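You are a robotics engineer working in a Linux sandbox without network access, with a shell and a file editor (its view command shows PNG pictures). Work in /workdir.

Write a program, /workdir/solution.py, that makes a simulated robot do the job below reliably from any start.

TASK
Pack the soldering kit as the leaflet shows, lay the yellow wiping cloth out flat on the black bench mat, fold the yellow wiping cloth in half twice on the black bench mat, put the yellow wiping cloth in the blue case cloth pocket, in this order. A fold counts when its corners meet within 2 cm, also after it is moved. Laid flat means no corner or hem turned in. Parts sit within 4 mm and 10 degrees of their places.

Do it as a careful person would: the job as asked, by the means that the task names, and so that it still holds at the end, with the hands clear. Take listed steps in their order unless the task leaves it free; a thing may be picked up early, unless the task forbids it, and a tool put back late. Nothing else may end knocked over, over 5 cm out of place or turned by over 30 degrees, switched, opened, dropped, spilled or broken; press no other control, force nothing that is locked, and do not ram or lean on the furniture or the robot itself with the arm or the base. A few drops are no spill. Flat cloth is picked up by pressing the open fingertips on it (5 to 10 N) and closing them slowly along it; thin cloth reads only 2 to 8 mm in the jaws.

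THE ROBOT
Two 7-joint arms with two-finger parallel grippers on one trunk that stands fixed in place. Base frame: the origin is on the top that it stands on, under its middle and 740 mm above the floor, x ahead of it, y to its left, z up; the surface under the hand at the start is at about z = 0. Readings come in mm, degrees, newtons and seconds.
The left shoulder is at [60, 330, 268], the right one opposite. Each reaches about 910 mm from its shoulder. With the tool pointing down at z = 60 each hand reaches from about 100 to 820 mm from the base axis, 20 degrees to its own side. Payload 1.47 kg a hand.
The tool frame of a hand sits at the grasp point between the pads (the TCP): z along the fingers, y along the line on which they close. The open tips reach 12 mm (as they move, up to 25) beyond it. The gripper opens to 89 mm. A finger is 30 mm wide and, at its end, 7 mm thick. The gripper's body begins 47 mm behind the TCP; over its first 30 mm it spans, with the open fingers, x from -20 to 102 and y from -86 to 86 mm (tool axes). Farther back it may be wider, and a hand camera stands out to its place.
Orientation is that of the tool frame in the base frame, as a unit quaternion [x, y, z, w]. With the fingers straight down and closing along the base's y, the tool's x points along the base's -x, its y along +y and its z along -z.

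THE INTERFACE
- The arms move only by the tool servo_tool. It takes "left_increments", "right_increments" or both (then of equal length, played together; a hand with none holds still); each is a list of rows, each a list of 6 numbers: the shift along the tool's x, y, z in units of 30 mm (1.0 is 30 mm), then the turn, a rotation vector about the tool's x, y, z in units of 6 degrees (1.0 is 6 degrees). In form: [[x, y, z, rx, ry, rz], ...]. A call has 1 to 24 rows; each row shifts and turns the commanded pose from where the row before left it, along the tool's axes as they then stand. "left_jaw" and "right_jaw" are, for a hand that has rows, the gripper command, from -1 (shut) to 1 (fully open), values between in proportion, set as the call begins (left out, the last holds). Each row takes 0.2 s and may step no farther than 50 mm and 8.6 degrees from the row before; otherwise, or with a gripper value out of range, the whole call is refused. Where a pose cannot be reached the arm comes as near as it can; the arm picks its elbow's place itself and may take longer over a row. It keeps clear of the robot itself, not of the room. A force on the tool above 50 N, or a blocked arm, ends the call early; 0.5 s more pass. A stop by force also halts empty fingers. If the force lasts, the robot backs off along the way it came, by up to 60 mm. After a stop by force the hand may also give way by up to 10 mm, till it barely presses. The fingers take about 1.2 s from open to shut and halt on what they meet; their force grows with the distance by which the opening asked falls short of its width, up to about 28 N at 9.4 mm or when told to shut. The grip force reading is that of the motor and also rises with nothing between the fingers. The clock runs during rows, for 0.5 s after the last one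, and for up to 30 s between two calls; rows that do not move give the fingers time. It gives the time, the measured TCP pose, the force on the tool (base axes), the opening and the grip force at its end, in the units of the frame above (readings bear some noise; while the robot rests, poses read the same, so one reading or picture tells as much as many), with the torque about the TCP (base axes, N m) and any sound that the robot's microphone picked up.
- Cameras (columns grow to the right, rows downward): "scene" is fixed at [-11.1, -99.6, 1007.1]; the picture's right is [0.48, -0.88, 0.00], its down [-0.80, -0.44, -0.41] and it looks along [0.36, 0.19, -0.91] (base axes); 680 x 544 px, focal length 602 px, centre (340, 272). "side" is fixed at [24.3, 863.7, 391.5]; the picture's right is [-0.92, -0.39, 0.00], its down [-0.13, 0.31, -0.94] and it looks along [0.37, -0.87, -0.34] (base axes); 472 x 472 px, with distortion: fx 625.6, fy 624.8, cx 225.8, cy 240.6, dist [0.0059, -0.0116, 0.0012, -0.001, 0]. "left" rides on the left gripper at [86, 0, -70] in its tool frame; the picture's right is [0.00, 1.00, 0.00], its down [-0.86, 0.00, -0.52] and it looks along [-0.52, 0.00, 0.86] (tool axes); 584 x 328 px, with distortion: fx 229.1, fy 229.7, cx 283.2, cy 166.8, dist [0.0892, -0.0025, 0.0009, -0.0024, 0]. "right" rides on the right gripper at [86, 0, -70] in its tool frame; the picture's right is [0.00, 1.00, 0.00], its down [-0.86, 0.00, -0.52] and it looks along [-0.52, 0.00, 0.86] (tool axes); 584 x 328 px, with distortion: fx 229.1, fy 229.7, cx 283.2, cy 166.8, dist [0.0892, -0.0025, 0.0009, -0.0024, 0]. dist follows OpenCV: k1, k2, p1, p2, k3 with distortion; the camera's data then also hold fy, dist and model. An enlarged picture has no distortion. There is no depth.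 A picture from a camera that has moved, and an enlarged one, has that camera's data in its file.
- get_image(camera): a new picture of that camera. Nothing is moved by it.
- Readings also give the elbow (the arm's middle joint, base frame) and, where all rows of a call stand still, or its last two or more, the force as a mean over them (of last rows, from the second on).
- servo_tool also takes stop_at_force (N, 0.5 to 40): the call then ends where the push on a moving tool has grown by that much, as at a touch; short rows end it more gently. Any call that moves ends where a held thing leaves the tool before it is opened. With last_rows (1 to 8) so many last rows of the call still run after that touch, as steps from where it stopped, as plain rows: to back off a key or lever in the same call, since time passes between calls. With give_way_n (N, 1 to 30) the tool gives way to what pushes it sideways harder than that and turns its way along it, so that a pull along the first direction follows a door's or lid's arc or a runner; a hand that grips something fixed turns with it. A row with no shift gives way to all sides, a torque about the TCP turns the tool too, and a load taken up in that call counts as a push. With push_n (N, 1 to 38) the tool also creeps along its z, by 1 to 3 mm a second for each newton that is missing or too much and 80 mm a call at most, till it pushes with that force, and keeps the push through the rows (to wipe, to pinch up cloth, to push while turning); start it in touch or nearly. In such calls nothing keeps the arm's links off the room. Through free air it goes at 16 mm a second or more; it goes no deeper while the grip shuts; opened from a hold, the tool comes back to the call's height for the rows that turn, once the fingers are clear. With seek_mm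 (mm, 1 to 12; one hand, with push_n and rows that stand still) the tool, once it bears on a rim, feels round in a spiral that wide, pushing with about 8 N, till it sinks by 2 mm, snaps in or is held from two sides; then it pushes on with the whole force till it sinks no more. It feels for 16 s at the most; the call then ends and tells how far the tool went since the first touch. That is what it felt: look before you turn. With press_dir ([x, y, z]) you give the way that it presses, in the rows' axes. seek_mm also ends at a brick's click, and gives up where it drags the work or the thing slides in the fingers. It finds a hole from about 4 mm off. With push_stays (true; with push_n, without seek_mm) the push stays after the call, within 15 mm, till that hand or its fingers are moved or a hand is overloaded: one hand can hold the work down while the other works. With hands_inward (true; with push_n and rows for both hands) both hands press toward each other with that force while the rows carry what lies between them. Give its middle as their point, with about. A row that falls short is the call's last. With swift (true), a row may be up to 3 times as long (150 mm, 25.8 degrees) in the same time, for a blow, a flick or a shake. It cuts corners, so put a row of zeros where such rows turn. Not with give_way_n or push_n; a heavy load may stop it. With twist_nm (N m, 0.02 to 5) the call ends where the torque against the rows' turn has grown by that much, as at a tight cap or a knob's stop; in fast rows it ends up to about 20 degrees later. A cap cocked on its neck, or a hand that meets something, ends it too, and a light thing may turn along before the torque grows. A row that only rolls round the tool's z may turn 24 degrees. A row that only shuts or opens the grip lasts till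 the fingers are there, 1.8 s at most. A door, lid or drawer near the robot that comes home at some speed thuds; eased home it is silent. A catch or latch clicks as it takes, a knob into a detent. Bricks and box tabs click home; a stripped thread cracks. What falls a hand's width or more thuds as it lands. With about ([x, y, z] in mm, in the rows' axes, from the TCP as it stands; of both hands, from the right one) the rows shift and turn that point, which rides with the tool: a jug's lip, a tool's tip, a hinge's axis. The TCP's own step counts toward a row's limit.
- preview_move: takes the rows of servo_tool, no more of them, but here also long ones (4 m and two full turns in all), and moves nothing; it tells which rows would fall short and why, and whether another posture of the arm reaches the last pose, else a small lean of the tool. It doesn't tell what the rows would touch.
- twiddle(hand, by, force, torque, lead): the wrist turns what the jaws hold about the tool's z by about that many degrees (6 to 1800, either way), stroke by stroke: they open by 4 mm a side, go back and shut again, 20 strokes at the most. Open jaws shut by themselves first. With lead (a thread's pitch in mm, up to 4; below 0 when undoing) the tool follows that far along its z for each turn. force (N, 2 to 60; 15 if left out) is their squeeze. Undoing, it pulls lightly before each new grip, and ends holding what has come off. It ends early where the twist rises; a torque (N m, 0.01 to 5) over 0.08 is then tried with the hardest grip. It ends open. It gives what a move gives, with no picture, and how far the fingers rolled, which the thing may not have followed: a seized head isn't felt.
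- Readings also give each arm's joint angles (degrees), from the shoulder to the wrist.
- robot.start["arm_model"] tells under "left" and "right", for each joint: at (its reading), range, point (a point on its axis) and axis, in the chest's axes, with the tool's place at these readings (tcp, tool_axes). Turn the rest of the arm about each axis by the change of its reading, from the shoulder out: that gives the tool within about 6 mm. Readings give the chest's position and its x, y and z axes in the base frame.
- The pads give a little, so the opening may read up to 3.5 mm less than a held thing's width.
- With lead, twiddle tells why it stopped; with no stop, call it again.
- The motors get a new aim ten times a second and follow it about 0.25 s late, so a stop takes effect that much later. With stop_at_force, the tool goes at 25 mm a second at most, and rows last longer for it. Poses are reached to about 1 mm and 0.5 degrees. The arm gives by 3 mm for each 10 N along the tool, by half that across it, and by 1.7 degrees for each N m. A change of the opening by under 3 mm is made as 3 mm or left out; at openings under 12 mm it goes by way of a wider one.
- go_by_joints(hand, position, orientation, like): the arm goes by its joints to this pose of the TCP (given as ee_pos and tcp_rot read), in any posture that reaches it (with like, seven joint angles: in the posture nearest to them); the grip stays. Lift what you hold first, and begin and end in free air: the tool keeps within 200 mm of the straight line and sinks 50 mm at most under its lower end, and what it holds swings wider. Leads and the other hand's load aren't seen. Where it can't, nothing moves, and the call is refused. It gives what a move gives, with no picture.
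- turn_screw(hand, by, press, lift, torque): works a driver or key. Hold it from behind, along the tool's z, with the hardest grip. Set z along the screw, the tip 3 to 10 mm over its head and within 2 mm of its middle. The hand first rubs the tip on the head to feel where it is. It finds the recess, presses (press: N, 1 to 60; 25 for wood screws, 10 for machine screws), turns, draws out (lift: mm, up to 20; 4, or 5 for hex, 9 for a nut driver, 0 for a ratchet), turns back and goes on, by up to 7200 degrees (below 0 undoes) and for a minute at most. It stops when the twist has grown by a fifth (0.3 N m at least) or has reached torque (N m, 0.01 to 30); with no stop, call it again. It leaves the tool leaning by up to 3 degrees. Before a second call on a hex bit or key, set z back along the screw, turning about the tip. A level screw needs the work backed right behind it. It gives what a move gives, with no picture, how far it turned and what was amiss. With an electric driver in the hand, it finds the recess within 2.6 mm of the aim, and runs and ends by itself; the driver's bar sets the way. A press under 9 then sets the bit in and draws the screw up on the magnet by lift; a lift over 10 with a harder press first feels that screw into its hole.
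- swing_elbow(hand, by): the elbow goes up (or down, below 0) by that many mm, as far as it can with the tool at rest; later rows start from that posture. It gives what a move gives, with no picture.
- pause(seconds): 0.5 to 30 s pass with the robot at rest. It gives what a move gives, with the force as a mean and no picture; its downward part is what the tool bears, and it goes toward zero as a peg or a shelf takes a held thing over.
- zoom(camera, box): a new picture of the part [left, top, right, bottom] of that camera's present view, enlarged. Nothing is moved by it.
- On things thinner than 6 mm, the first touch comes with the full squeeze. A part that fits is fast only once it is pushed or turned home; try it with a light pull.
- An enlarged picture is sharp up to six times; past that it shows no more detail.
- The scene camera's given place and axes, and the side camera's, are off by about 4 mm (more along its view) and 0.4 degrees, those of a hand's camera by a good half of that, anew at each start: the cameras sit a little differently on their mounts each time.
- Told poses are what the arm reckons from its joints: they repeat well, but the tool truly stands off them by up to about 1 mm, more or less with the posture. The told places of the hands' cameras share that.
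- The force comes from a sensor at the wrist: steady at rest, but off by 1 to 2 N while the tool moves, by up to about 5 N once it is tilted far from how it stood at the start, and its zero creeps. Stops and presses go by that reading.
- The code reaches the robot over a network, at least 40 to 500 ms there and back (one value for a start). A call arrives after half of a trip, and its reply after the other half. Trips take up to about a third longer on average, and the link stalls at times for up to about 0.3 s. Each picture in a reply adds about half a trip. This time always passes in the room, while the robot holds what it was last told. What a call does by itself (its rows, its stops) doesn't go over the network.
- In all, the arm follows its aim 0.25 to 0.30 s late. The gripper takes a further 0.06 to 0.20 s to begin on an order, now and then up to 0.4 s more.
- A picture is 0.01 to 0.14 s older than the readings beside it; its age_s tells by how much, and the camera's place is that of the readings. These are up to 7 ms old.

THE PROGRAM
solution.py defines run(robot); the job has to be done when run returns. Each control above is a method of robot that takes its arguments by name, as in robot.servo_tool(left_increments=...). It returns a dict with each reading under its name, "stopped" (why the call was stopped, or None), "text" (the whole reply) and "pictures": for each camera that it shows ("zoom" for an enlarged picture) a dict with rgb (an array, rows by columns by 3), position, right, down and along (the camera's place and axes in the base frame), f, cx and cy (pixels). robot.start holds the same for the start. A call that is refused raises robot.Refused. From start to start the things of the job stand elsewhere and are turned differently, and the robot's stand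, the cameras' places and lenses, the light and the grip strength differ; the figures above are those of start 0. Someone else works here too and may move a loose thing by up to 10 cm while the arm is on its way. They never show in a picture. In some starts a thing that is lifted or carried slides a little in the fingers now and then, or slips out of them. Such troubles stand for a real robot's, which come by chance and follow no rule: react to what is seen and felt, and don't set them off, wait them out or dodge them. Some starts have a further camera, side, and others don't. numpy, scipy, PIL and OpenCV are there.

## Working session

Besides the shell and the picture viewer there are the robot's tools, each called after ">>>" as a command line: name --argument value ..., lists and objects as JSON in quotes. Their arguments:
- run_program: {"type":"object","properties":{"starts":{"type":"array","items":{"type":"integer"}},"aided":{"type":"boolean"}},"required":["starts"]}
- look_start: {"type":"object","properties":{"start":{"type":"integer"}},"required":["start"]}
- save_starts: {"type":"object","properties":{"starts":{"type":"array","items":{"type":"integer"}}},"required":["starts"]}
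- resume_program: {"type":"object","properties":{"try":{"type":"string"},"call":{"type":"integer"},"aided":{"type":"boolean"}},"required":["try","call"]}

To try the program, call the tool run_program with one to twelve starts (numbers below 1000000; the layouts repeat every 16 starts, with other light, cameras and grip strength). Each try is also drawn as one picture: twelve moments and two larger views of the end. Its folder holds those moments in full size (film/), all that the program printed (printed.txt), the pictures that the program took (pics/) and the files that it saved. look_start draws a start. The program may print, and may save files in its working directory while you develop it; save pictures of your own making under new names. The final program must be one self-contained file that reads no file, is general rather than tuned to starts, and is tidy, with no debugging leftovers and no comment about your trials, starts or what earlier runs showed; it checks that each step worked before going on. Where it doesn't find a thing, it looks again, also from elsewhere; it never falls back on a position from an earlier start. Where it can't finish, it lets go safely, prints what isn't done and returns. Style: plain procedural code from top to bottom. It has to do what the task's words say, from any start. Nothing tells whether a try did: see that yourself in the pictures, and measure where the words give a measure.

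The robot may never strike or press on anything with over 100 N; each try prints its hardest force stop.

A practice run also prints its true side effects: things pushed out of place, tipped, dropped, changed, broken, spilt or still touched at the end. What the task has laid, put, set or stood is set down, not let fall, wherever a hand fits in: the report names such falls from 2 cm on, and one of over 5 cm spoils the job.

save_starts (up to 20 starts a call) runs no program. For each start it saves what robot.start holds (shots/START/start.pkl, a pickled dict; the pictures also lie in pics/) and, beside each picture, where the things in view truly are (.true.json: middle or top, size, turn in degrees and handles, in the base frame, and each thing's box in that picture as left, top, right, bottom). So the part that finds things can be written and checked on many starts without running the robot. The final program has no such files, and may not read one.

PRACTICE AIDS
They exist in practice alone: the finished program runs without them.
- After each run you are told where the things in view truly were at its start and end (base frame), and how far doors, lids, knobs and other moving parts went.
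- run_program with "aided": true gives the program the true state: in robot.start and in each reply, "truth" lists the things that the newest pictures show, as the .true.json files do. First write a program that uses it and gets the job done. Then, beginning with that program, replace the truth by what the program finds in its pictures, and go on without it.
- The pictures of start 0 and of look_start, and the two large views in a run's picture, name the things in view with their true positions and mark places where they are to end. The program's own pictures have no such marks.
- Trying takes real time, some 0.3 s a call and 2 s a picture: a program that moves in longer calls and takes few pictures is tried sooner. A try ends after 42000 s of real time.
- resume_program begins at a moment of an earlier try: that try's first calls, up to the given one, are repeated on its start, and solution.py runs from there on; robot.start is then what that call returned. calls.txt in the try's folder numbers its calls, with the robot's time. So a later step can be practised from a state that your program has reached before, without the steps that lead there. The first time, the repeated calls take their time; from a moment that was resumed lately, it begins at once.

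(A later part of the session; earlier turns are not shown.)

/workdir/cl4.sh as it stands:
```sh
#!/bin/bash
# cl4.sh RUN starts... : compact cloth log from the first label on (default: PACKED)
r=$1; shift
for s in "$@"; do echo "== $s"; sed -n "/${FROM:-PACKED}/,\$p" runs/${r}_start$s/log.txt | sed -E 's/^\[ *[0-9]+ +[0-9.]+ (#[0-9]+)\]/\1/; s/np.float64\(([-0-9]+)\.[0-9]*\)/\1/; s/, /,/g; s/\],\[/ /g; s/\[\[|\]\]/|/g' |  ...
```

```bash
cd /workdir; W=175 ./cl4.sh 040 22 | head -4;  W=175 ./cl4.sh 040 41 139 | grep -v pressed; ls runs/040_start22/pics/*.png | tail -13 | head -4
```

```text
== 22
#250 cloth |-39,-595 -39,-749 58,-749 30,-593| 0.140 T |-148,-147,3 -155,-326,1 118,-353,1 123,-118,4| 0.64
#253   OFF 25 stopped in row 5 (right hand): the force on the tool passed its limit at 50 N (the readings are from after the stop); the commanded pose is now the measured one 
#258 cloth |-37,-597 -37,-749 58,-749 30,-593| 0.140 T |-148,-147,3 -155,-326,1 118,-353,1 123,-118,4| 0.64
== 41
#257 cloth |-146,-146 -153,-324 115,-350 123,-120| 0.618 T |-145,-149,3 -152,-328,1 121,-355,1 126,-120,4| 0.64
#263   drag right (-8,119) None
#269 cloth |-126,-116 -135,-316 138,-338 116,-4| 0.792 T |-118,-143,3 -133,-321,1 144,-342,1 119,-4,4| 0.82
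#278   pinched 1 [(2.3,20.8),(2.7,3.8)]
#289 cloth |-131,169 -132,-156 121,-166 126,165| 0.919 T |-129,169,5 -130,-159,3 125,-168,3 129,164,3| 0.93
#296   drag left [ -0.1 -19. ] None
#303 cloth |-131,169 -132,-166 121,-166 126,165| 0.926 T |-129,169,5 -129,-168,3 125,-168,3 129,164,3| 0.94
#309   drag right [17.  0.] None
#315 cloth |-131,169 -128,-168 119,-166 128,163| 0.931 T |-129,169,5 -126,-170,3 124,-167,3 132,161,3| 0.95
#321   drag right [23.   0.2] None
#327 cloth |-133,163 -118,-172 129,-166 128,163| 0.921 T |-130,163,5 -115,-175,3 135,-167,3 132,161,3| 0.93
#333   drag right [23.   0.6] None
#339 cloth |-133,159 -112,-174 135,-164 128,163| 0.914 T |-130,159,5 -110,-178,3 140,-167,3 132,161,3| 0.92
#348   pinched 1 [(2.3,20.7),(2.7,20.9)]
#359 cloth |-142,155 -114,-166 129,-164 122,165| 0.891 T |-141,154,3 -113,-168,3 127,-163,3 125,166,3| 0.91
#365   drag right [27.   0.2] None
#371 cloth |-140,155 -116,-166 129,-166 122,165| 0.901 T |-140,153,3 -113,-169,3 136,-167,3 126,162,3| 0.92
#377   drag right [25. -0.] None
#383 cloth |-140,153 -110,-172 137,-166 122,163| 0.902 T |-139,152,4 -107,-175,3 142,-166,3 126,162,3| 0.91
#389   drag right [23.   0.6] None
#395 cloth |-140,147 -102,-178 147,-164 122,165| 0.897 T |-138,147,3 -98,-183,3 152,-164,3 126,162,3| 0.91
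#401   drag right [20.7  1.2] None
#407 cloth |-138,139 -88,-188 161,-162 124,163| 0.895 T |-136,138,3 -84,-191,3 167,-162,3 126,162,3| 0.9
#414   pinched 0 [(2.3,21.1),(2.7,9.7)]
#425 cloth |-140,149 -100,-170 127,-160 122,167| 0.875 T |-139,148,3 -97,-173,3 131,-163,3 126,165,3| 0.88
#431   drag right [42.8  1.8] None
#437 cloth |-140,149 -96,-176 143,-164 122,167| 0.888 T |-139,148,3 -93,-178,3 151,-164,3 126,165,3| 0.9
#443   drag right [30.8  1.5] None
#449 cloth |-134,137 -82,-188 165,-164 124,167| 0.894 T |-133,136,3 -78,-192,3 172,-162,3 126,164,3| 0.9
#455   drag right [21.9  2.1] None
#461 cloth |-134,135 -78,-189 167,-162 124,167| 0.892 T |-133,135,3 -74,-195,3 174,-160,3 126,164,3| 0.9
#467   drag right [23.5  2.7] None
#473 cloth |-132,127 -64,-195 179,-155 126,167| 0.894 T |-131,126,3 -60,-202,3 188,-155,1 126,164,3| 0.9
#477   OFF 0 None {'left': array([ 0.4, 0.5, 0.4,-0. ,-0.1,-0.1]),'right': array([-0.7, 3.6, 6.1, 0.5, 0. , 1.9])}
#487 cloth |-130,127 -64,-195 181,-157 126,167| 0.894 T |-131,126,3 -60,-202,3 189,-155,1 126,164,3| 0.9
#493   drag right [22.1  3.4] None
#499 cloth |-130,123 -54,-201 179,-157 128,165| 0.888 T |-130,122,3 -51,-205,3 185,-155,1 126,164,3| 0.89
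#505   drag right [32.7  6.1] None
#511 cloth |-130,123 -54,-201 181,-157 128,165| 0.889 T |-130,122,3 -51,-205,3 185,-155,1 126,164,3| 0.89
#517   drag right [30.8  5.7] None
#523 cloth |-130,123 -54,-201 171,-157 126,167| 0.883 T |-130,122,3 -51,-205,3 182,-154,1 126,164,3| 0.89
#529   drag right [40.4  7.8] None
#535 cloth |-132,117 -40,-203 167,-156 128,167| 0.865 T |-130,116,3 -35,-210,2 187,-151,1 126,165,3| 0.88
#535 NOT DONE the cloth does not lie flat
== 139
#288 cloth |-147,-145 -154,-323 115,-349 122,-119| 0.622 T |-145,-149,3 -152,-328,1 121,-355,1 126,-120,4| 0.64
#294   drag right (-8,119) None
#300 cloth |-127,-115 -134,-317 137,-333 113,0| 0.798 T |-118,-143,3 -132,-322,1 145,-340,1 118,-2,4| 0.82
#309   pinched 1 [(2.4,27.9),(2.4,18.3)]
#320 cloth |-137,160 -131,-161 118,-177 124,164| 0.924 T |-136,159,4 -129,-163,3 119,-169,3 129,163,3| 0.93
#327   drag left [  0.4 -23. ] None
#329   OFF None [ 208.5 -370.3  127.2  179.8   -0.1    0. ] [ 209.9 -371.4  260.   179.8   -0.1    0. ]
#333 cloth |-140,152 -129,-183 120,-179 118,162| 0.932 T |-140,151,7 -126,-185,3 119,-169,3 123,162,3| 0.94
#339   drag right [21.   0.3] None
#345 cloth |-140,152 -127,-183 120,-173 118,162| 0.932 T |-140,151,7 -123,-186,3 125,-168,3 123,162,3| 0.95
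#351   drag right [22.9  0.9] None
#357 cloth |-142,146 -113,-185 134,-171 118,162| 0.917 T |-141,145,6 -109,-190,3 140,-165,3 123,162,3| 0.93
#363   drag right [22.7  1.2] None
#369 cloth |-140,136 -95,-193 154,-167 118,162| 0.905 T |-139,135,6 -91,-198,3 156,-160,3 123,162,3| 0.9
#376   pinched 0 [(2.4,27.6),(2.4,27.8)]
#387 cloth |-141,162 -115,-173 130,-167 124,168| 0.917 T |-138,161,5 -112,-175,3 135,-157,4 128,167,3| 0.92
#393   drag right [25.   0.5] None
#399 cloth |-139,162 -113,-173 136,-161 124,168| 0.915 T |-138,161,5 -110,-176,3 138,-155,3 128,167,3| 0.92
#405   drag right [20.8  0.9] None
#411 cloth |-138,158 -105,-177 144,-159 124,168| 0.910 T |-137,158,5 -102,-179,3 147,-153,3 128,167,3| 0.91
#417   drag right [20.4  1.4] None
#423 cloth |-138,156 -101,-177 148,-157 124,168| 0.908 T |-137,155,5 -97,-181,3 151,-151,3 128,167,3| 0.91
#429   drag right [20.3  1.6] None
#435 cloth |-136,146 -85,-185 162,-155 126,168| 0.903 T |-135,146,5 -82,-188,3 166,-147,3 128,168,3| 0.9
#442   pinched 0 [(2.0,27.8),(2.4,27.8)]
#453 cloth |-142,156 -87,-169 126,-165 124,164| 0.899 T |-141,154,5 -82,-173,3 126,-158,3 130,161,3| 0.9
#459   drag right [57.   0.9] None
#465 cloth |-140,150 -77,-178 158,-151 124,164| 0.889 T |-140,148,5 -73,-182,3 161,-149,3 130,161,3| 0.89
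#471   drag right [33.3  3.9] None
#477 cloth |-138,144 -75,-180 166,-149 124,164| 0.892 T |-138,142,5 -70,-187,3 173,-145,3 130,161,3| 0.9
#483   drag right [26.9  3.5] None
#489 cloth |-138,144 -75,-182 168,-147 124,164| 0.892 T |-138,142,5 -70,-187,3 174,-144,3 130,161,3| 0.9
#495   drag right [-3.6 25.9] None
#502 cloth |-142,142 -75,-180 162,-143 126,188| 0.942 T |-141,141,6 -70,-186,3 169,-133,3 129,190,3| 0.94
#509   pinched 0 [(2.4,27.8),(2.4,28.0)]
#520 cloth |-141,162 -117,-169 136,-161 120,172| 0.936 T |-139,160,4 -112,-174,4 139,-153,3 123,171,3| 0.94
#526   drag right [16.9  0.5] None
#532 cloth |-141,160 -109,-173 138,-157 120,170| 0.924 T |-139,160,5 -106,-176,4 141,-152,3 123,171,3| 0.93
#538   drag right [22.6  1.4] None
#544 cloth |-138,156 -97,-179 150,-153 120,170| 0.912 T |-137,155,5 -94,-180,4 154,-149,3 123,171,3| 0.92
#550   drag right [21.7  2.2] None
#556 cloth |-138,152 -91,-179 158,-151 120,172| 0.908 T |-136,151,5 -87,-183,4 160,-147,3 123,171,3| 0.91
#562   drag right [19.5  2.1] None
#568 cloth |-138,150 -87,-179 160,-151 120,170| 0.905 T |-136,149,5 -82,-184,4 165,-144,3 123,171,3| 0.9
#568 NOT DONE the cloth does not lie flat
runs/040_start22/pics/283_zoom.png
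runs/040_start22/pics/284_scene.png
runs/040_start22/pics/285_zoom.png
runs/040_start22/pics/292_scene.png
```

```bash
cd /workdir; sed -n '/red brush right/,$p' runs/040_start125/log.txt | grep -v cannot | cut -c1-200 | head -40; sed -n '/flux tin/,/olive box/p' runs/040_start99/log.txt | grep -v cannot | cut -c1-200
```

```text
[ 404 158.1 #88] red brush right 2.8 [285.1  70.   32.8   0.7 -23.    0. ] [315.5 272.4  67.6 -89.9  67.    0. ] [138, 138, 114]
[ 470 185.7 #96]   before grip False 0.88 [ 1. -0.  0.]
[ 475 187.7 #98]   gripped 0.77 [ 0.   1.5 -2.3] 22.4
[ 480 190.1 #99]   OFF stopped in row 6 (right hand): the held thing left the tool; the commanded pose is now the measured one [283.3  71.  138.1   0.9 -22.8  -0.1] [283.2  70.6 137.6   0.9 -22.8  -0.
[ 480 190.1 #99] LOST red brush 11.6 [283.3  71.  138.1   0.9 -22.8  -0.1]
[ 499 198.3 #103]   case 0.93 [-0.  -0.   0.3]
[ 509 198.3 #106] red brush right 6.8 [286.7  67.6  32.8   0.5 -23.    0. ] [315.5 272.4  67.6 -89.9  67.    0. ] [138, 138, 114]
[ 584 230.0 #114]   before grip False 0.9 [0.9 0.1 0. ]
[ 589 231.9 #116]   gripped 0.77 [ 0.   2.  -1.5] 22.4
[ 594 233.8 #117]   OFF stopped in row 5 (right hand): the held thing left the tool; the commanded pose is now the measured one [286.5  67.9 111.    0.  -23.1   0.1] [285.8  68.6 137.6  -0.  -23.   -0
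[ 594 233.8 #117] LOST red brush 11.6 [286.5  67.9 111.    0.  -23.1   0.1]
[ 614 242.0 #121]   case 0.95 [-0.  -0.1  0.3]
[ 621 242.0 #124] red brush right 10.7 [283.2  69.2  32.8   0.1 -23.    0. ] [315.5 272.4  67.6 -89.9  67.    0. ] [138, 138, 114]
[ 684 269.3 #132]   before grip False 0.0 [0. 0. 0.]
[ 688 271.4 #133]   not picked None 35.6
[ 689 271.4 #135] red brush right 13.7 [282.9  70.4  32.8  -0.1 -23.    0. ] [315.5 272.4  67.6 -89.9  67.    0. ] [138, 138, 114]
[ 704 272.8 #137]   not picked None 35.6
[ 725 272.8 #139] red brush right 0.8 [316.6 157.5  32.8 -38.4 -23.    0. ] [315.5 272.4  67.6 -89.9  67.    0. ] [138, 138, 114]
[ 782 306.2 #145]   before grip False 0.74 [ 0.8 -0.9  0. ]
[ 787 308.5 #147]   gripped 0.76 [ 0.   1.1 -0.7] 22.0
[ 803 314.8 #149]   OFF stopped in row 17 (right hand): the held thing left the tool; the commanded pose is now the measured one [315.9 239.2 138.4 -74.4  40.5   0.6] [315.5 272.4 137.6 -89.9  67.    
[ 803 314.8 #149] LOST red brush 11.6 [315.9 239.2 138.4 -74.4  40.5   0.6]
[ 821 324.4 #153]   case 0.82 [-0.1 -0.3  0.7]
[ 855 339.8 #161] NO WAY red brush 8
[ 858 339.8 #164] NO WAY red brush 3
[ 860 339.8 #166] olive box right 1.0 [166.4 146.6  40.6 -15.2  -0.    0. ] [263.1 120.2  40.6 -15.   -0.    0. ] [55, 55, 55]
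[ 900 360.0 #174]   before grip False 1.0 [-0.3  0.3  0. ]
[ 905 361.7 #176]   gripped 0.74 [-2.   0.8  0. ] 31.6
[ 930 371.1 #183] NO WAY red brush 16
[ 932 371.1 #185] red brush right 2.9 [306.6 282.2  63.  -74.1  -0.    0. ] [360.6 107.5  29.  -60.    0.    0. ] [123, 123, 43]
[ 963 386.1 #192]   before grip False 0.9 [ 0.1 -0.2  0. ]
[ 969 388.0 #194]   gripped 0.69 [ 0.   1.1 -0.1] 21.6
[ 986 394.3 #197]   OFF None [361.8 110.2  48.7 -59.7  -0.5   0.7] [360.6 107.5  43.  -60.    0.    0. ]
[ 986 394.3 #197] LOST red brush 22.0 [361.8 110.2  48.7 -59.7  -0.5   0.7]
[ 993 396.3 #199]   OFF None [361.8 107.8 117.8 -59.6   0.2   0.3] [361.8 110.2 123.5 -59.7  -0.5   0.7]
[ 993 396.3 #199] NOT DONE the red brush could not be set down again
[1273 450.9 #326] flux tin left 1.2 [361.5  25.8  39.3  15.   -0.    0. ] [255.9 500.5  41.3  14.7  -0.    0. ] [177, 177, 69]
[1299 461.4 #333]   before grip False 0.82 [-0.4 -0.4  0. ]
[1304 463.0 #335]   gripped 0.61 [ 0.6 -0.8  0. ] 51.5
[1333 471.4 #339]   in hand 0.7745688 [ 0. -1. -1.] 0.7860571 [ 0. -1. -2.]
[1335 471.4 #340]   case 0.95 [-1.1 -0.3  0. ]
[1346 475.2 #343]   lowered (0, 0) False [-0.1  0.2  0.1  0.3  0.1  0.1]
[1353 477.2 #346]   seated 0.91 [-1.9  0.3 19.6] 1.0
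[1358 477.2 #352] olive box left 5.5 [224.9 252.6  42.2  25.6  20.    0. ] [198.4 381.3  44.2  89.7  20.    0. ] [96, 96, 72]
```

```bash
cd /workdir; ls; wc -c src/*; cat src/g_cloth.py
```

```text
bak
build.sh
cl.sh
cl2.sh
cl3.sh
cl4.sh
col.py
dev.py
dry.py
e0.py
e1.py
e10.py
e11.py
e12.py
e13.py
e14.py
e1c.py
e2.py
e3.py
e4.py
e5.py
e6.py
e7.py
e8.py
e9z.py
ed.py
ex.sh
exp.py
f1.py
f3.py
fitcase.py
h14.py
lib0.py
mock.py
mont.py
pics
plan.py
qc.py
res.sh
rr.py
runs
shots
solution.py
sp.py
spc.sh
src
st.sh
start0
t1.py
t10.py
t11.py
t2.py
t20.py
t21.py
t22.py
t23.py
t24.py
t25.py
t26.py
t27.py
t28.py
t3.py
t30.py
t31.py
t32.py
t33.py
t34.py
t35.py
t36.py
t4.py
t40.py
t41.py
t42.py
t43.py
t44.py
t45.py
t5.py
t6.py
t7.py
t8.py
t9.py
truth.py
v
vis0.py
 5107 src/a_head.py
10746 src/b_vision.py
 8443 src/c_find.py
11418 src/d_motion.py
 7396 src/e_look.py
16891 src/f_pack.py
18432 src/g_cloth.py
 1536 src/y_run.py
 2136 src/z_dev.py
82105 total


# ---------------------------------------------------------------- seeing the cloth

# Places on the cloth are (x, y) in the mat's frame.
CLOTH_DEPTH, CLOTH_WIDTH = 275, 335
LAYER = 1.5
NEAR_LEFT, NEAR_RIGHT, FAR_RIGHT, FAR_LEFT = range(4)
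CORNER_SIGNS = np.array([[-1, 1], [-1, -1], [1, -1], [1, 1]])
POCKET_X = (HIGH_FOAM_X[1], CASE_HALF[0] - CASE_WALL)


def off_mat(job, places, height):
    """Places in the mat's frame, as points of the base frame."""
    places = np.asarray(places, float)
    return apply(job['mat'], np.concatenate([places, np.full(places.shape[:-1] + (1,), height)], -1))


def cloth_mask(view):
    """The pixels that have the hue of most of the yellow in a view; this leaves out yellowish wood."""
    yellow = mask(view, 'yellow') > .5
    hue = cv2.cvtColor(view['rgb'], cv2.COLOR_RGB2HSV)[..., 0]
    return (yellow & (np.abs(hue - np.median(hue[yellow] if yellow.any() else 0)) < 5.5)).astype(np.float32)


def cloth_rim(job, view):
    """The rim of the largest yellow patch in a view, or None."""
    plan = bench_map(view, cloth_mask(view), BENCH_CORNER, tuple(BENCH_SIZE // 2), 2, 5) > .5
    for operation in (cv2.MORPH_CLOSE, cv2.MORPH_OPEN):
        plan = cv2.morphologyEx(plan.astype(np.uint8), operation, np.ones((3, 3)))
    rim = max(cv2.findContours(plan, cv2.RETR_EXTERNAL, cv2.CHAIN_APPROX_NONE)[0], key=cv2.contourArea, default=None)
    if rim is None or cv2.contourArea(rim) < 1500:
        return None
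    rim = rim[:, 0, ::-1] * 2.0 + BENCH_CORNER
    return apply(np.linalg.inv(job['mat']), np.c_[rim, np.zeros(len(rim))])[:, :2]


def look_at_cloth(job):
    """The cloth's rim as seen from above, with the hands out of the way."""
    park(job)
    rim = cloth_rim(job, take(job, 'scene'))
    if rim is not None:
        rim = cloth_rim(job, take(job, 'scene', off_mat(job, np.r_[rim - 25, rim + 25], 5)))
    for view in lookouts(job) if rim is None else ():
        rim = cloth_rim(job, view)
        if rim is not None:
            break
    if rim is None:
        raise Unfinished('the cloth was not found')
    log('cloth', corners_of(rim).astype(int).tolist(), '%.3f' % share_of(rim), truth_cloth(job))
    return rim


def corners_of(rim):
    return rim[(rim @ CORNER_SIGNS.T).argmax(0)]


def side_length(rim, first, second):
    corners = corners_of(rim)
    return np.linalg.norm(corners[first] - corners[second])


def share_of(rim):
    """The area within the rim, as a share of the whole cloth's."""
    return cv2.contourArea(rim.astype(np.float32)) / (CLOTH_DEPTH * CLOTH_WIDTH)


def hem_at(rim, first, second, inset):
    """The place on the side between two corners that lies inset from the first, and the way into the cloth there."""
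    start, end = (rim @ CORNER_SIGNS.T).argmax(0)[[first, second]]
    ring, end = np.roll(rim, -start, 0), (end - start) % len(rim)
    side = ring[:end + 1] if end < len(rim) / 2 else np.r_[ring[:1], ring[:end - 1:-1]]
    near = side[np.argsort(np.abs(np.linalg.norm(side - side[0], axis=1) - inset))[:14]]
    place = near.mean(0)
    inward = np.linalg.svd(near - place)[2][1]
    return place, inward * np.sign(inward @ (rim.mean(0) - place))


def middle_of(rim, first, second):
    """The middle of a folded side that begins at the first corner, and the way into the cloth square to that side."""
    corners = corners_of(rim)
    place = hem_at(rim, first, second, CLOTH_DEPTH / 4 - 3)[0]
    inward = unit(corners[second] - corners[first]) @ [[0, 1], [-1, 0]]
    return place, inward * np.sign(inward @ (rim.mean(0) - place))


def is_on_mat(rim):
    return (np.abs(rim) < np.add(MAT_HALF, 3)).all()


# ---------------------------------------------------------------- handling the cloth

INWARD = {'left': 90, 'right': -90}


def tips_at(job, hand, place, height, yaw, width=0, slant=(0, 0)):
    """The stance with the fingertips' middle over a place and their lowest point at a height.

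    The wrist leans by the slant along x and y, and also away from its own shoulder if it is close to that.
    """
    place = off_mat(job, place, height)
    x, y = stretch(hand, place)
    ahead = math.degrees(math.asin(np.clip((math.sqrt(max(0, 245 ** 2 - y * y)) - x) / WRIST, 0, .7)))
    lean = Rotation.from_rotvec([-slant[1], slant[0] + ahead, 0], degrees=True).as_matrix()
    rotation = job['mat'][:3, :3] @ lean @ turn('z', yaw) @ DOWN
    place[2] += FINGER_HALF * abs(rotation[2, 0]) + (width / 2 + 7) * abs(rotation[2, 1])
    return stance_of(frame(place - rotation[:, 2] * tip_reach(width), rotation), hand)


def yaw_along(way, near):
    """The yaw, near a given one, at which the fingers close along a way."""
    return (math.degrees(math.atan2(-way[0], way[1])) - near + 90) % 180 - 90 + near


def sweep(job, legs, **options):
    """Takes the hands through legs, each a number of rows and their stances. Returns whether they got through."""
    paths = {hand: [stance(job, hand)] for hand in legs[0][1]}
    for rows, goals in legs:
        spans = [np.abs(goals[hand] - path[-1]) for hand, path in paths.items()]
        rows = max(rows, *(math.ceil(max(np.linalg.norm(span[:3]) / 45, span[3:].sum() / 7.5)) for span in spans))
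        for hand, path in paths.items():
            path += list(np.linspace(path[-1], goals[hand], rows + 1)[1:])
    through = not follow(job, {hand: path[1:] for hand, path in paths.items()}, **options) and arrived(job, legs[-1][1])
    if not through:
        log('  OFF', job['reading']['stopped'], {hand: stance(job, hand) - goal for hand, goal in legs[-1][1].items()})
    return through


def come_over(job, goals, width):
    """Brings the hands from above to these stances. Returns whether they got there."""
    set_jaws(job, goals, width)
    for lift, speed in ((150, 220), (25, 220), (0, 100)):
        lifted = {hand: goal + lift * UP for hand, goal in goals.items()}
        if move(job, lifted, speed) or not arrived(job, lifted):
            log('  OFF', lift, job['reading']['stopped'], {hand: stance(job, hand) - goal for hand, goal in lifted.items()})
            return False
    return True


def lift_off(job, hands):
    move(job, {hand: stance(job, hand) + 140 * UP for hand in hands}, 180)


def release(job, goals, width):
    """Opens the fingers on the way to these stances and lifts them off the cloth."""
    sweep(job, [(3, goals), (1, goals)], **jaws(goals, width))
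    lift_off(job, goals)


def let_cloth_go(job, hands):
    """Breaks off a step: lowers what the hands still hold onto the mat and opens them."""
    if any(1.2 < opening(job, hand) < 15 and stance(job, hand)[2] > 70 for hand in hands):
        move(job, {hand: stance(job, hand) + (60 - stance(job, hand)[2]) * UP for hand in hands}, stop_at_force=6)
    set_jaws(job, hands, 55)
    lift_off(job, hands)


def drag(job, place, way, height=8):
    """Presses on the cloth with the shut fingers of the better placed hand and draws it along."""
    hand = min(HANDS, key=lambda each: abs(np.linalg.norm(stretch(each, off_mat(job, place, 0))) - 450))
    yaw = 0 if place[0] > 0 else 180 * SIDE[hand]
    if come_over(job, {hand: tips_at(job, hand, place, height, yaw)}, 0):
        hold_still(job, [hand], 4, push_n=5)
        step = np.r_[job['mat'][:3, :2] @ way, 0, 0, 0] / 10
        stopped = follow(job, {hand: stance(job, hand) + np.outer(range(1, 11), step)}, push_n=5)
        log('  drag', hand, way, stopped)
    lift_off(job, [hand])


def lift_pinch(job, hands):
    """Tightens a slack pinch and lifts it a little. Returns whether each hand holds cloth."""
    slack = [hand for hand in hands if job['reading'][hand + '_grasp_force'] < 12]
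    if slack:
        set_jaws(job, slack, max(opening(job, hand) for hand in slack) + 4)
        set_jaws(job, slack, 0)
    move(job, {hand: stance(job, hand) + 14 * UP for hand in hands}, 60)
    log('  pinched', len(slack), [(opening(job, hand), job['reading'][hand + '_grasp_force']) for hand in hands])
    return all(opening(job, hand) > 1.2 for hand in hands)


def pinch_hems(job, hems, yaws, layers, widths):
    """With one finger on the cloth and one beside it, each hand gathers a hem. Returns whether all hold it.

    The fingers close through these widths and then shut; the hand leans more and more, so that both keep down.
    """
    def stances(width):
        slant = math.degrees(math.atan((LAYER * layers - .4) / ((width or widths[-1]) + 7))) + (not width) * V['last%d' % layers]
        inside = widths[0] - 3.5 - .7 * layers - max(width, 6) / 2
        return {hand: tips_at(job, hand, place + inside * inward, 4 + 2 * layers, yaw_along(inward, yaws[hand]), width, -slant * inward)
                for hand, (place, inward) in hems.items()}
    if not come_over(job, stances(widths[0]), widths[0]):
        return False
    hold_still(job, hems, 3, push_n=8)
    depths = {hand: (stance(job, hand) - goal) * UP for hand, goal in stances(widths[0]).items()}
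    log('  pressed', [each[2] for each in depths.values()])
    for before, width in zip(widths, (*widths[1:], 0)):
        goals = {hand: goal + depths[hand] for hand, goal in stances(width).items()}
        if len(widths) == 1:
            goals = {hand: np.r_[goal[:2], stance(job, hand)[2], goal[3:]] for hand, goal in goals.items()}
        paths = {hand: np.linspace(stance(job, hand), goal, min(4, 2 + (before - width) // 16))[1:] for hand, goal in goals.items()}
        if follow(job, paths, push_n=8, **jaws(hems, width)):
            log('  STOP in pinch', width, {hand: (stance(job, hand) - goals[hand], opening(job, hand)) for hand in hems})
    return lift_pinch(job, hems)


def pinch_face(job, places, yaws, width):
    """With both fingers on the cloth, each hand gathers a crease. Returns whether all hold it."""
    if not come_over(job, {hand: tips_at(job, hand, place, 7, yaws[hand], width) for hand, place in places.items()}, width):
        return False
    hold_still(job, places, 3, push_n=7)
    hold_still(job, places, 3, push_n=7, **jaws(places, 0))
    return lift_pinch(job, places)


def pair_at(job, half, x, y, height, width=0):
    """Both hands' stances, half a span to either side of a place."""
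    return {hand: tips_at(job, hand, (x, y + SIDE[hand] * half), height, INWARD[hand], width) for hand in HANDS}


# ---------------------------------------------------------------- laying out, folding and stowing the cloth

def spread_far_hem(job, rim):
    """Draws the far left corner out till the far hem has its whole length."""
    for along, inset in ((21, 4), (18, 0), (21, -3), (30, 1), (16, 9)):
        lack = CLOTH_WIDTH - side_length(rim, FAR_LEFT, FAR_RIGHT)
        if lack < 12:
            break
        place, inward = hem_at(rim, FAR_LEFT, NEAR_LEFT, along)
        drag(job, place + inset * inward, (-8, min(lack, 130) + 15))
        rim = look_at_cloth(job)
    if side_length(rim, FAR_LEFT, FAR_RIGHT) < 290:
        raise Unfinished('the cloth could not be spread')
    return rim


def hang_and_lay(job, rim, width):
    """Lifts the cloth by its far corners till it hangs, and lays it down from its near hem on."""
    hems = {'left': hem_at(rim, FAR_LEFT, FAR_RIGHT, 18), 'right': hem_at(rim, FAR_RIGHT, FAR_LEFT, 18)}
    left, right = (hems[hand][0] for hand in HANDS)
    at = functools.partial(pair_at, job, np.linalg.norm(left - right) / 2 - 1)
    y, hang = (left[1] + right[1]) / 2, CLOTH_DEPTH - 27
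    if (pinch_hems(job, hems, INWARD, 1, [width])
            and sweep(job, [(4, at(68, y, 110)), (7, at(-12, y, hang + 35)), (6, at(-42, 0, hang + 35)),
                            (5, at(-150, 0, hang + 25)), (2, at(-150, 0, hang + 20))])
            and sweep(job, [(2, at(-140, 0, hang - 3)), (12, at(54, 0, 50)), (5, at(109, 0, 20))])):
        release(job, at(119, 0, 20, 60), 60)
    else:
        let_cloth_go(job, HANDS)


def smooth_out(job, rim):
    """Draws corners outward till no side of the cloth falls short. Returns the new rim."""
    sides = ((NEAR_RIGHT, NEAR_LEFT, CLOTH_WIDTH), (FAR_LEFT, FAR_RIGHT, CLOTH_WIDTH - 4),
             (FAR_LEFT, NEAR_LEFT, CLOTH_DEPTH - 14), (FAR_RIGHT, NEAR_RIGHT, CLOTH_DEPTH - 14))
    for inset in (10, 6, 2, 8):
        lack, corner, opposite = max((full - side_length(rim, *ends), *ends) for *ends, full in sides)
        if not 6 < lack < 70:
            break
        corners = corners_of(rim)
        way = unit(corners[corner] - corners[opposite])
        inside = -CORNER_SIGNS[corner] * (np.array([22, inset]) if abs(way[1]) > .7 else [inset + 8, 12])
        drag(job, corners[corner] + inside, (lack + 10) * way)
        rim = look_at_cloth(job)
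    return rim


def is_flat(rim):
    sides = [side_length(rim, corner, (corner + 1) % 4) for corner in range(4)]
    return is_on_mat(rim) and share_of(rim) > .955 and (sides > np.tile([CLOTH_WIDTH - 12, CLOTH_DEPTH - 23], 2)).all()


def lay_flat(job):
    """Returns the rim of the cloth that lies flat on the mat."""
    rim = look_at_cloth(job)
    for width in (38, 36, 40, 34):
        hang_and_lay(job, spread_far_hem(job, rim), width)
        rim = look_at_cloth(job)
        if share_of(rim) > .85:
            rim = smooth_out(job, rim)
        if is_flat(rim):
            return rim
    raise Unfinished('the cloth does not lie flat')


def hang_and_double(job, rim, width):
    """Lifts the cloth by its midline till both halves hang, and lays it down from its hems on."""
    corners, places = corners_of(rim), {}
    for hand, corner in (('left', NEAR_LEFT), ('right', NEAR_RIGHT)):
        x = corners[corner, 0] + CLOTH_DEPTH / 2 - 2
        places[hand] = np.array([x, SIDE[hand] * ((SIDE[hand] * rim[np.abs(rim[:, 0] - x) < 12, 1]).max() - 16 + 3 * SIDE[hand])])
    across = places['left'] - places['right']
    at = functools.partial(pair_at, job, np.linalg.norm(across) / 2 - 1)
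    hang, x, y = (CLOTH_DEPTH - width) / 2, 122, -3
    if (pinch_face(job, places, {hand: yaw_along(across, 0) + INWARD[hand] for hand in HANDS}, width)
            and sweep(job, [(8, at((places['left'][0] + places['right'][0]) / 2, 0, hang + 25)),
                            (6, at(x, y, hang + 25)), (2, at(x, y, hang + 20))])
            and sweep(job, [(2, at(x - 13, y, hang - 3)), (8, at(x - hang + 18, y, 35)), (4, at(x - hang - 22, y, 12))])):
        release(job, at(x - hang - 37, y, 11, width + 3), width + 3)
    else:
        let_cloth_go(job, HANDS)


def turn_over(job, rim, width):
    """Takes the doubled cloth by its left end and carries that in an arc onto the right end."""
    (start, inward), (end, back) = middle_of(rim, FAR_LEFT, NEAR_LEFT), middle_of(rim, FAR_RIGHT, NEAR_RIGHT)
    end = end + (V['dx'], 0)
    yaws, way = (yaw_along(inward, 0), yaw_along(back, 0)), unit(end - start)

    def at(place, height, share=1, opened=0):
        return {'right': tips_at(job, 'right', place, height, np.interp(share, (0, 1), yaws), opened)}
    first, last = start + (width - 8) * inward, end + (width - 50 + V['short']) * back
    arc = [(1, at(first + (1 - math.cos(math.pi * share)) / 2 * (last - first),
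                  17 + V['arc'] * abs(math.sin(math.pi * share)) ** 1.3, share)) for share in np.arange(1, 21) / 20]
    if (pinch_hems(job, {'right': (start, inward)}, {'right': 0}, 2, range(width, 12, -V['step2'])) and 2.7 < opening(job, 'right') < 6
            and sweep(job, arc) and not log('  held', last, truth_cloth(job, 'right'))):
        opened = at(last + (width / 2 + 1) * way, 14, 1, width + 6)
        sweep(job, [(3, opened), (1, opened)], **jaws(opened, width + 6))
        log('  open', truth_cloth(job, 'right'))
        sweep(job, [(6, at(last + (width / 2 + 1 + V['wipe']) * way, V['wipez'], 1, width + 6))])
        lift_off(job, ['right'])
    else:
        let_cloth_go(job, ['right'])


def fold(job, rim, act, widths, size):
    """Has the cloth folded in half, to about this size. Returns its new rim."""
    before = share_of(rim)
    for width in widths:
        act(job, rim, width)
        rim = look_at_cloth(job)
        if share_of(rim) < .8 * before:
            break
    sides = [side_length(rim, corner, (corner + 1) % 4) for corner in range(4)]
    log('FOLDED', np.array(sides))
    if share_of(rim) > .65 * before:
        raise Unfinished('the cloth is not folded')
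    return rim


def pocket_frame(job):
    """The middle of the case's pocket, in the mat's frame."""
    return np.linalg.inv(job['mat']) @ job['case'] @ frame((np.mean(POCKET_X), 0, 0))


def draw_into_pocket(job, rim, width):
    """Takes the folded cloth by its last fold and draws it over the case's wall into the pocket."""
    place, inward = middle_of(rim, FAR_LEFT, NEAR_LEFT)
    pocket = pocket_frame(job)

    def at(x, y, height, opened=0):
        return {'left': tips_at(job, 'left', apply(pocket, (x, y, 0))[:2], height, 180 + heading(pocket), opened)}
    x, y, _ = apply(np.linalg.inv(pocket), np.r_[place, 0])
    if (pinch_hems(job, {'left': (place, inward)}, {'left': 180}, 4, range(width, 12, -V['step4']))
            and not log('  lifted', truth_cloth(job, 'left'))
            and sweep(job, [(4, at(x + 5, y - 20, 57)), (8, at(-12, -150, 72)), (6, at(-4, -70, 72)), (7, at(0, 20, 62)),
                            (5, at(0, 62, 24))])
            and not log('  in', truth_cloth(job, 'left'))):
        release(job, at(0, 66, 24, 50), 50)
    else:
        let_cloth_go(job, ['left'])


def stow(job, rim):
    for width in (V['W4'], 55, 45):
        draw_into_pocket(job, rim, width)
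        rim = look_at_cloth(job)
        local = apply(np.linalg.inv(pocket_frame(job)), np.c_[rim, np.zeros(len(rim))])
        if (np.abs(local[:, :2]) < [np.ptp(POCKET_X) / 2 + 8, CASE_HALF[1] + 12]).all():
            log('STOWED')
            if V['fix'] == 1:
                drag(job, corners_of(rim)[FAR_RIGHT] + (-30, 38), (0, -20), 18)
            else:
                drag(job, corners_of(rim)[FAR_RIGHT] + (-42, 38), (14, -14), 18)
            look_at_cloth(job)
            return
        if not is_on_mat(rim):
            break
    raise Unfinished('the cloth is not in the pocket')


def fold_and_stow(job):
    job['mat'] = surer((job['mat'], .3), find_mat(take(job, 'scene', block_around(job['mat'], np.add(MAT_HALF, 60), 5)), job['case']))[0]
    rim = lay_flat(job)
    rim = fold(job, rim, hang_and_double, (41, 45, 38), (CLOTH_DEPTH / 2, CLOTH_WIDTH))
    rim = fold(job, rim, turn_over, (V['W2'], 56, 52, 58), (CLOTH_DEPTH / 2, CLOTH_WIDTH / 2))
    stow(job, rim)
```

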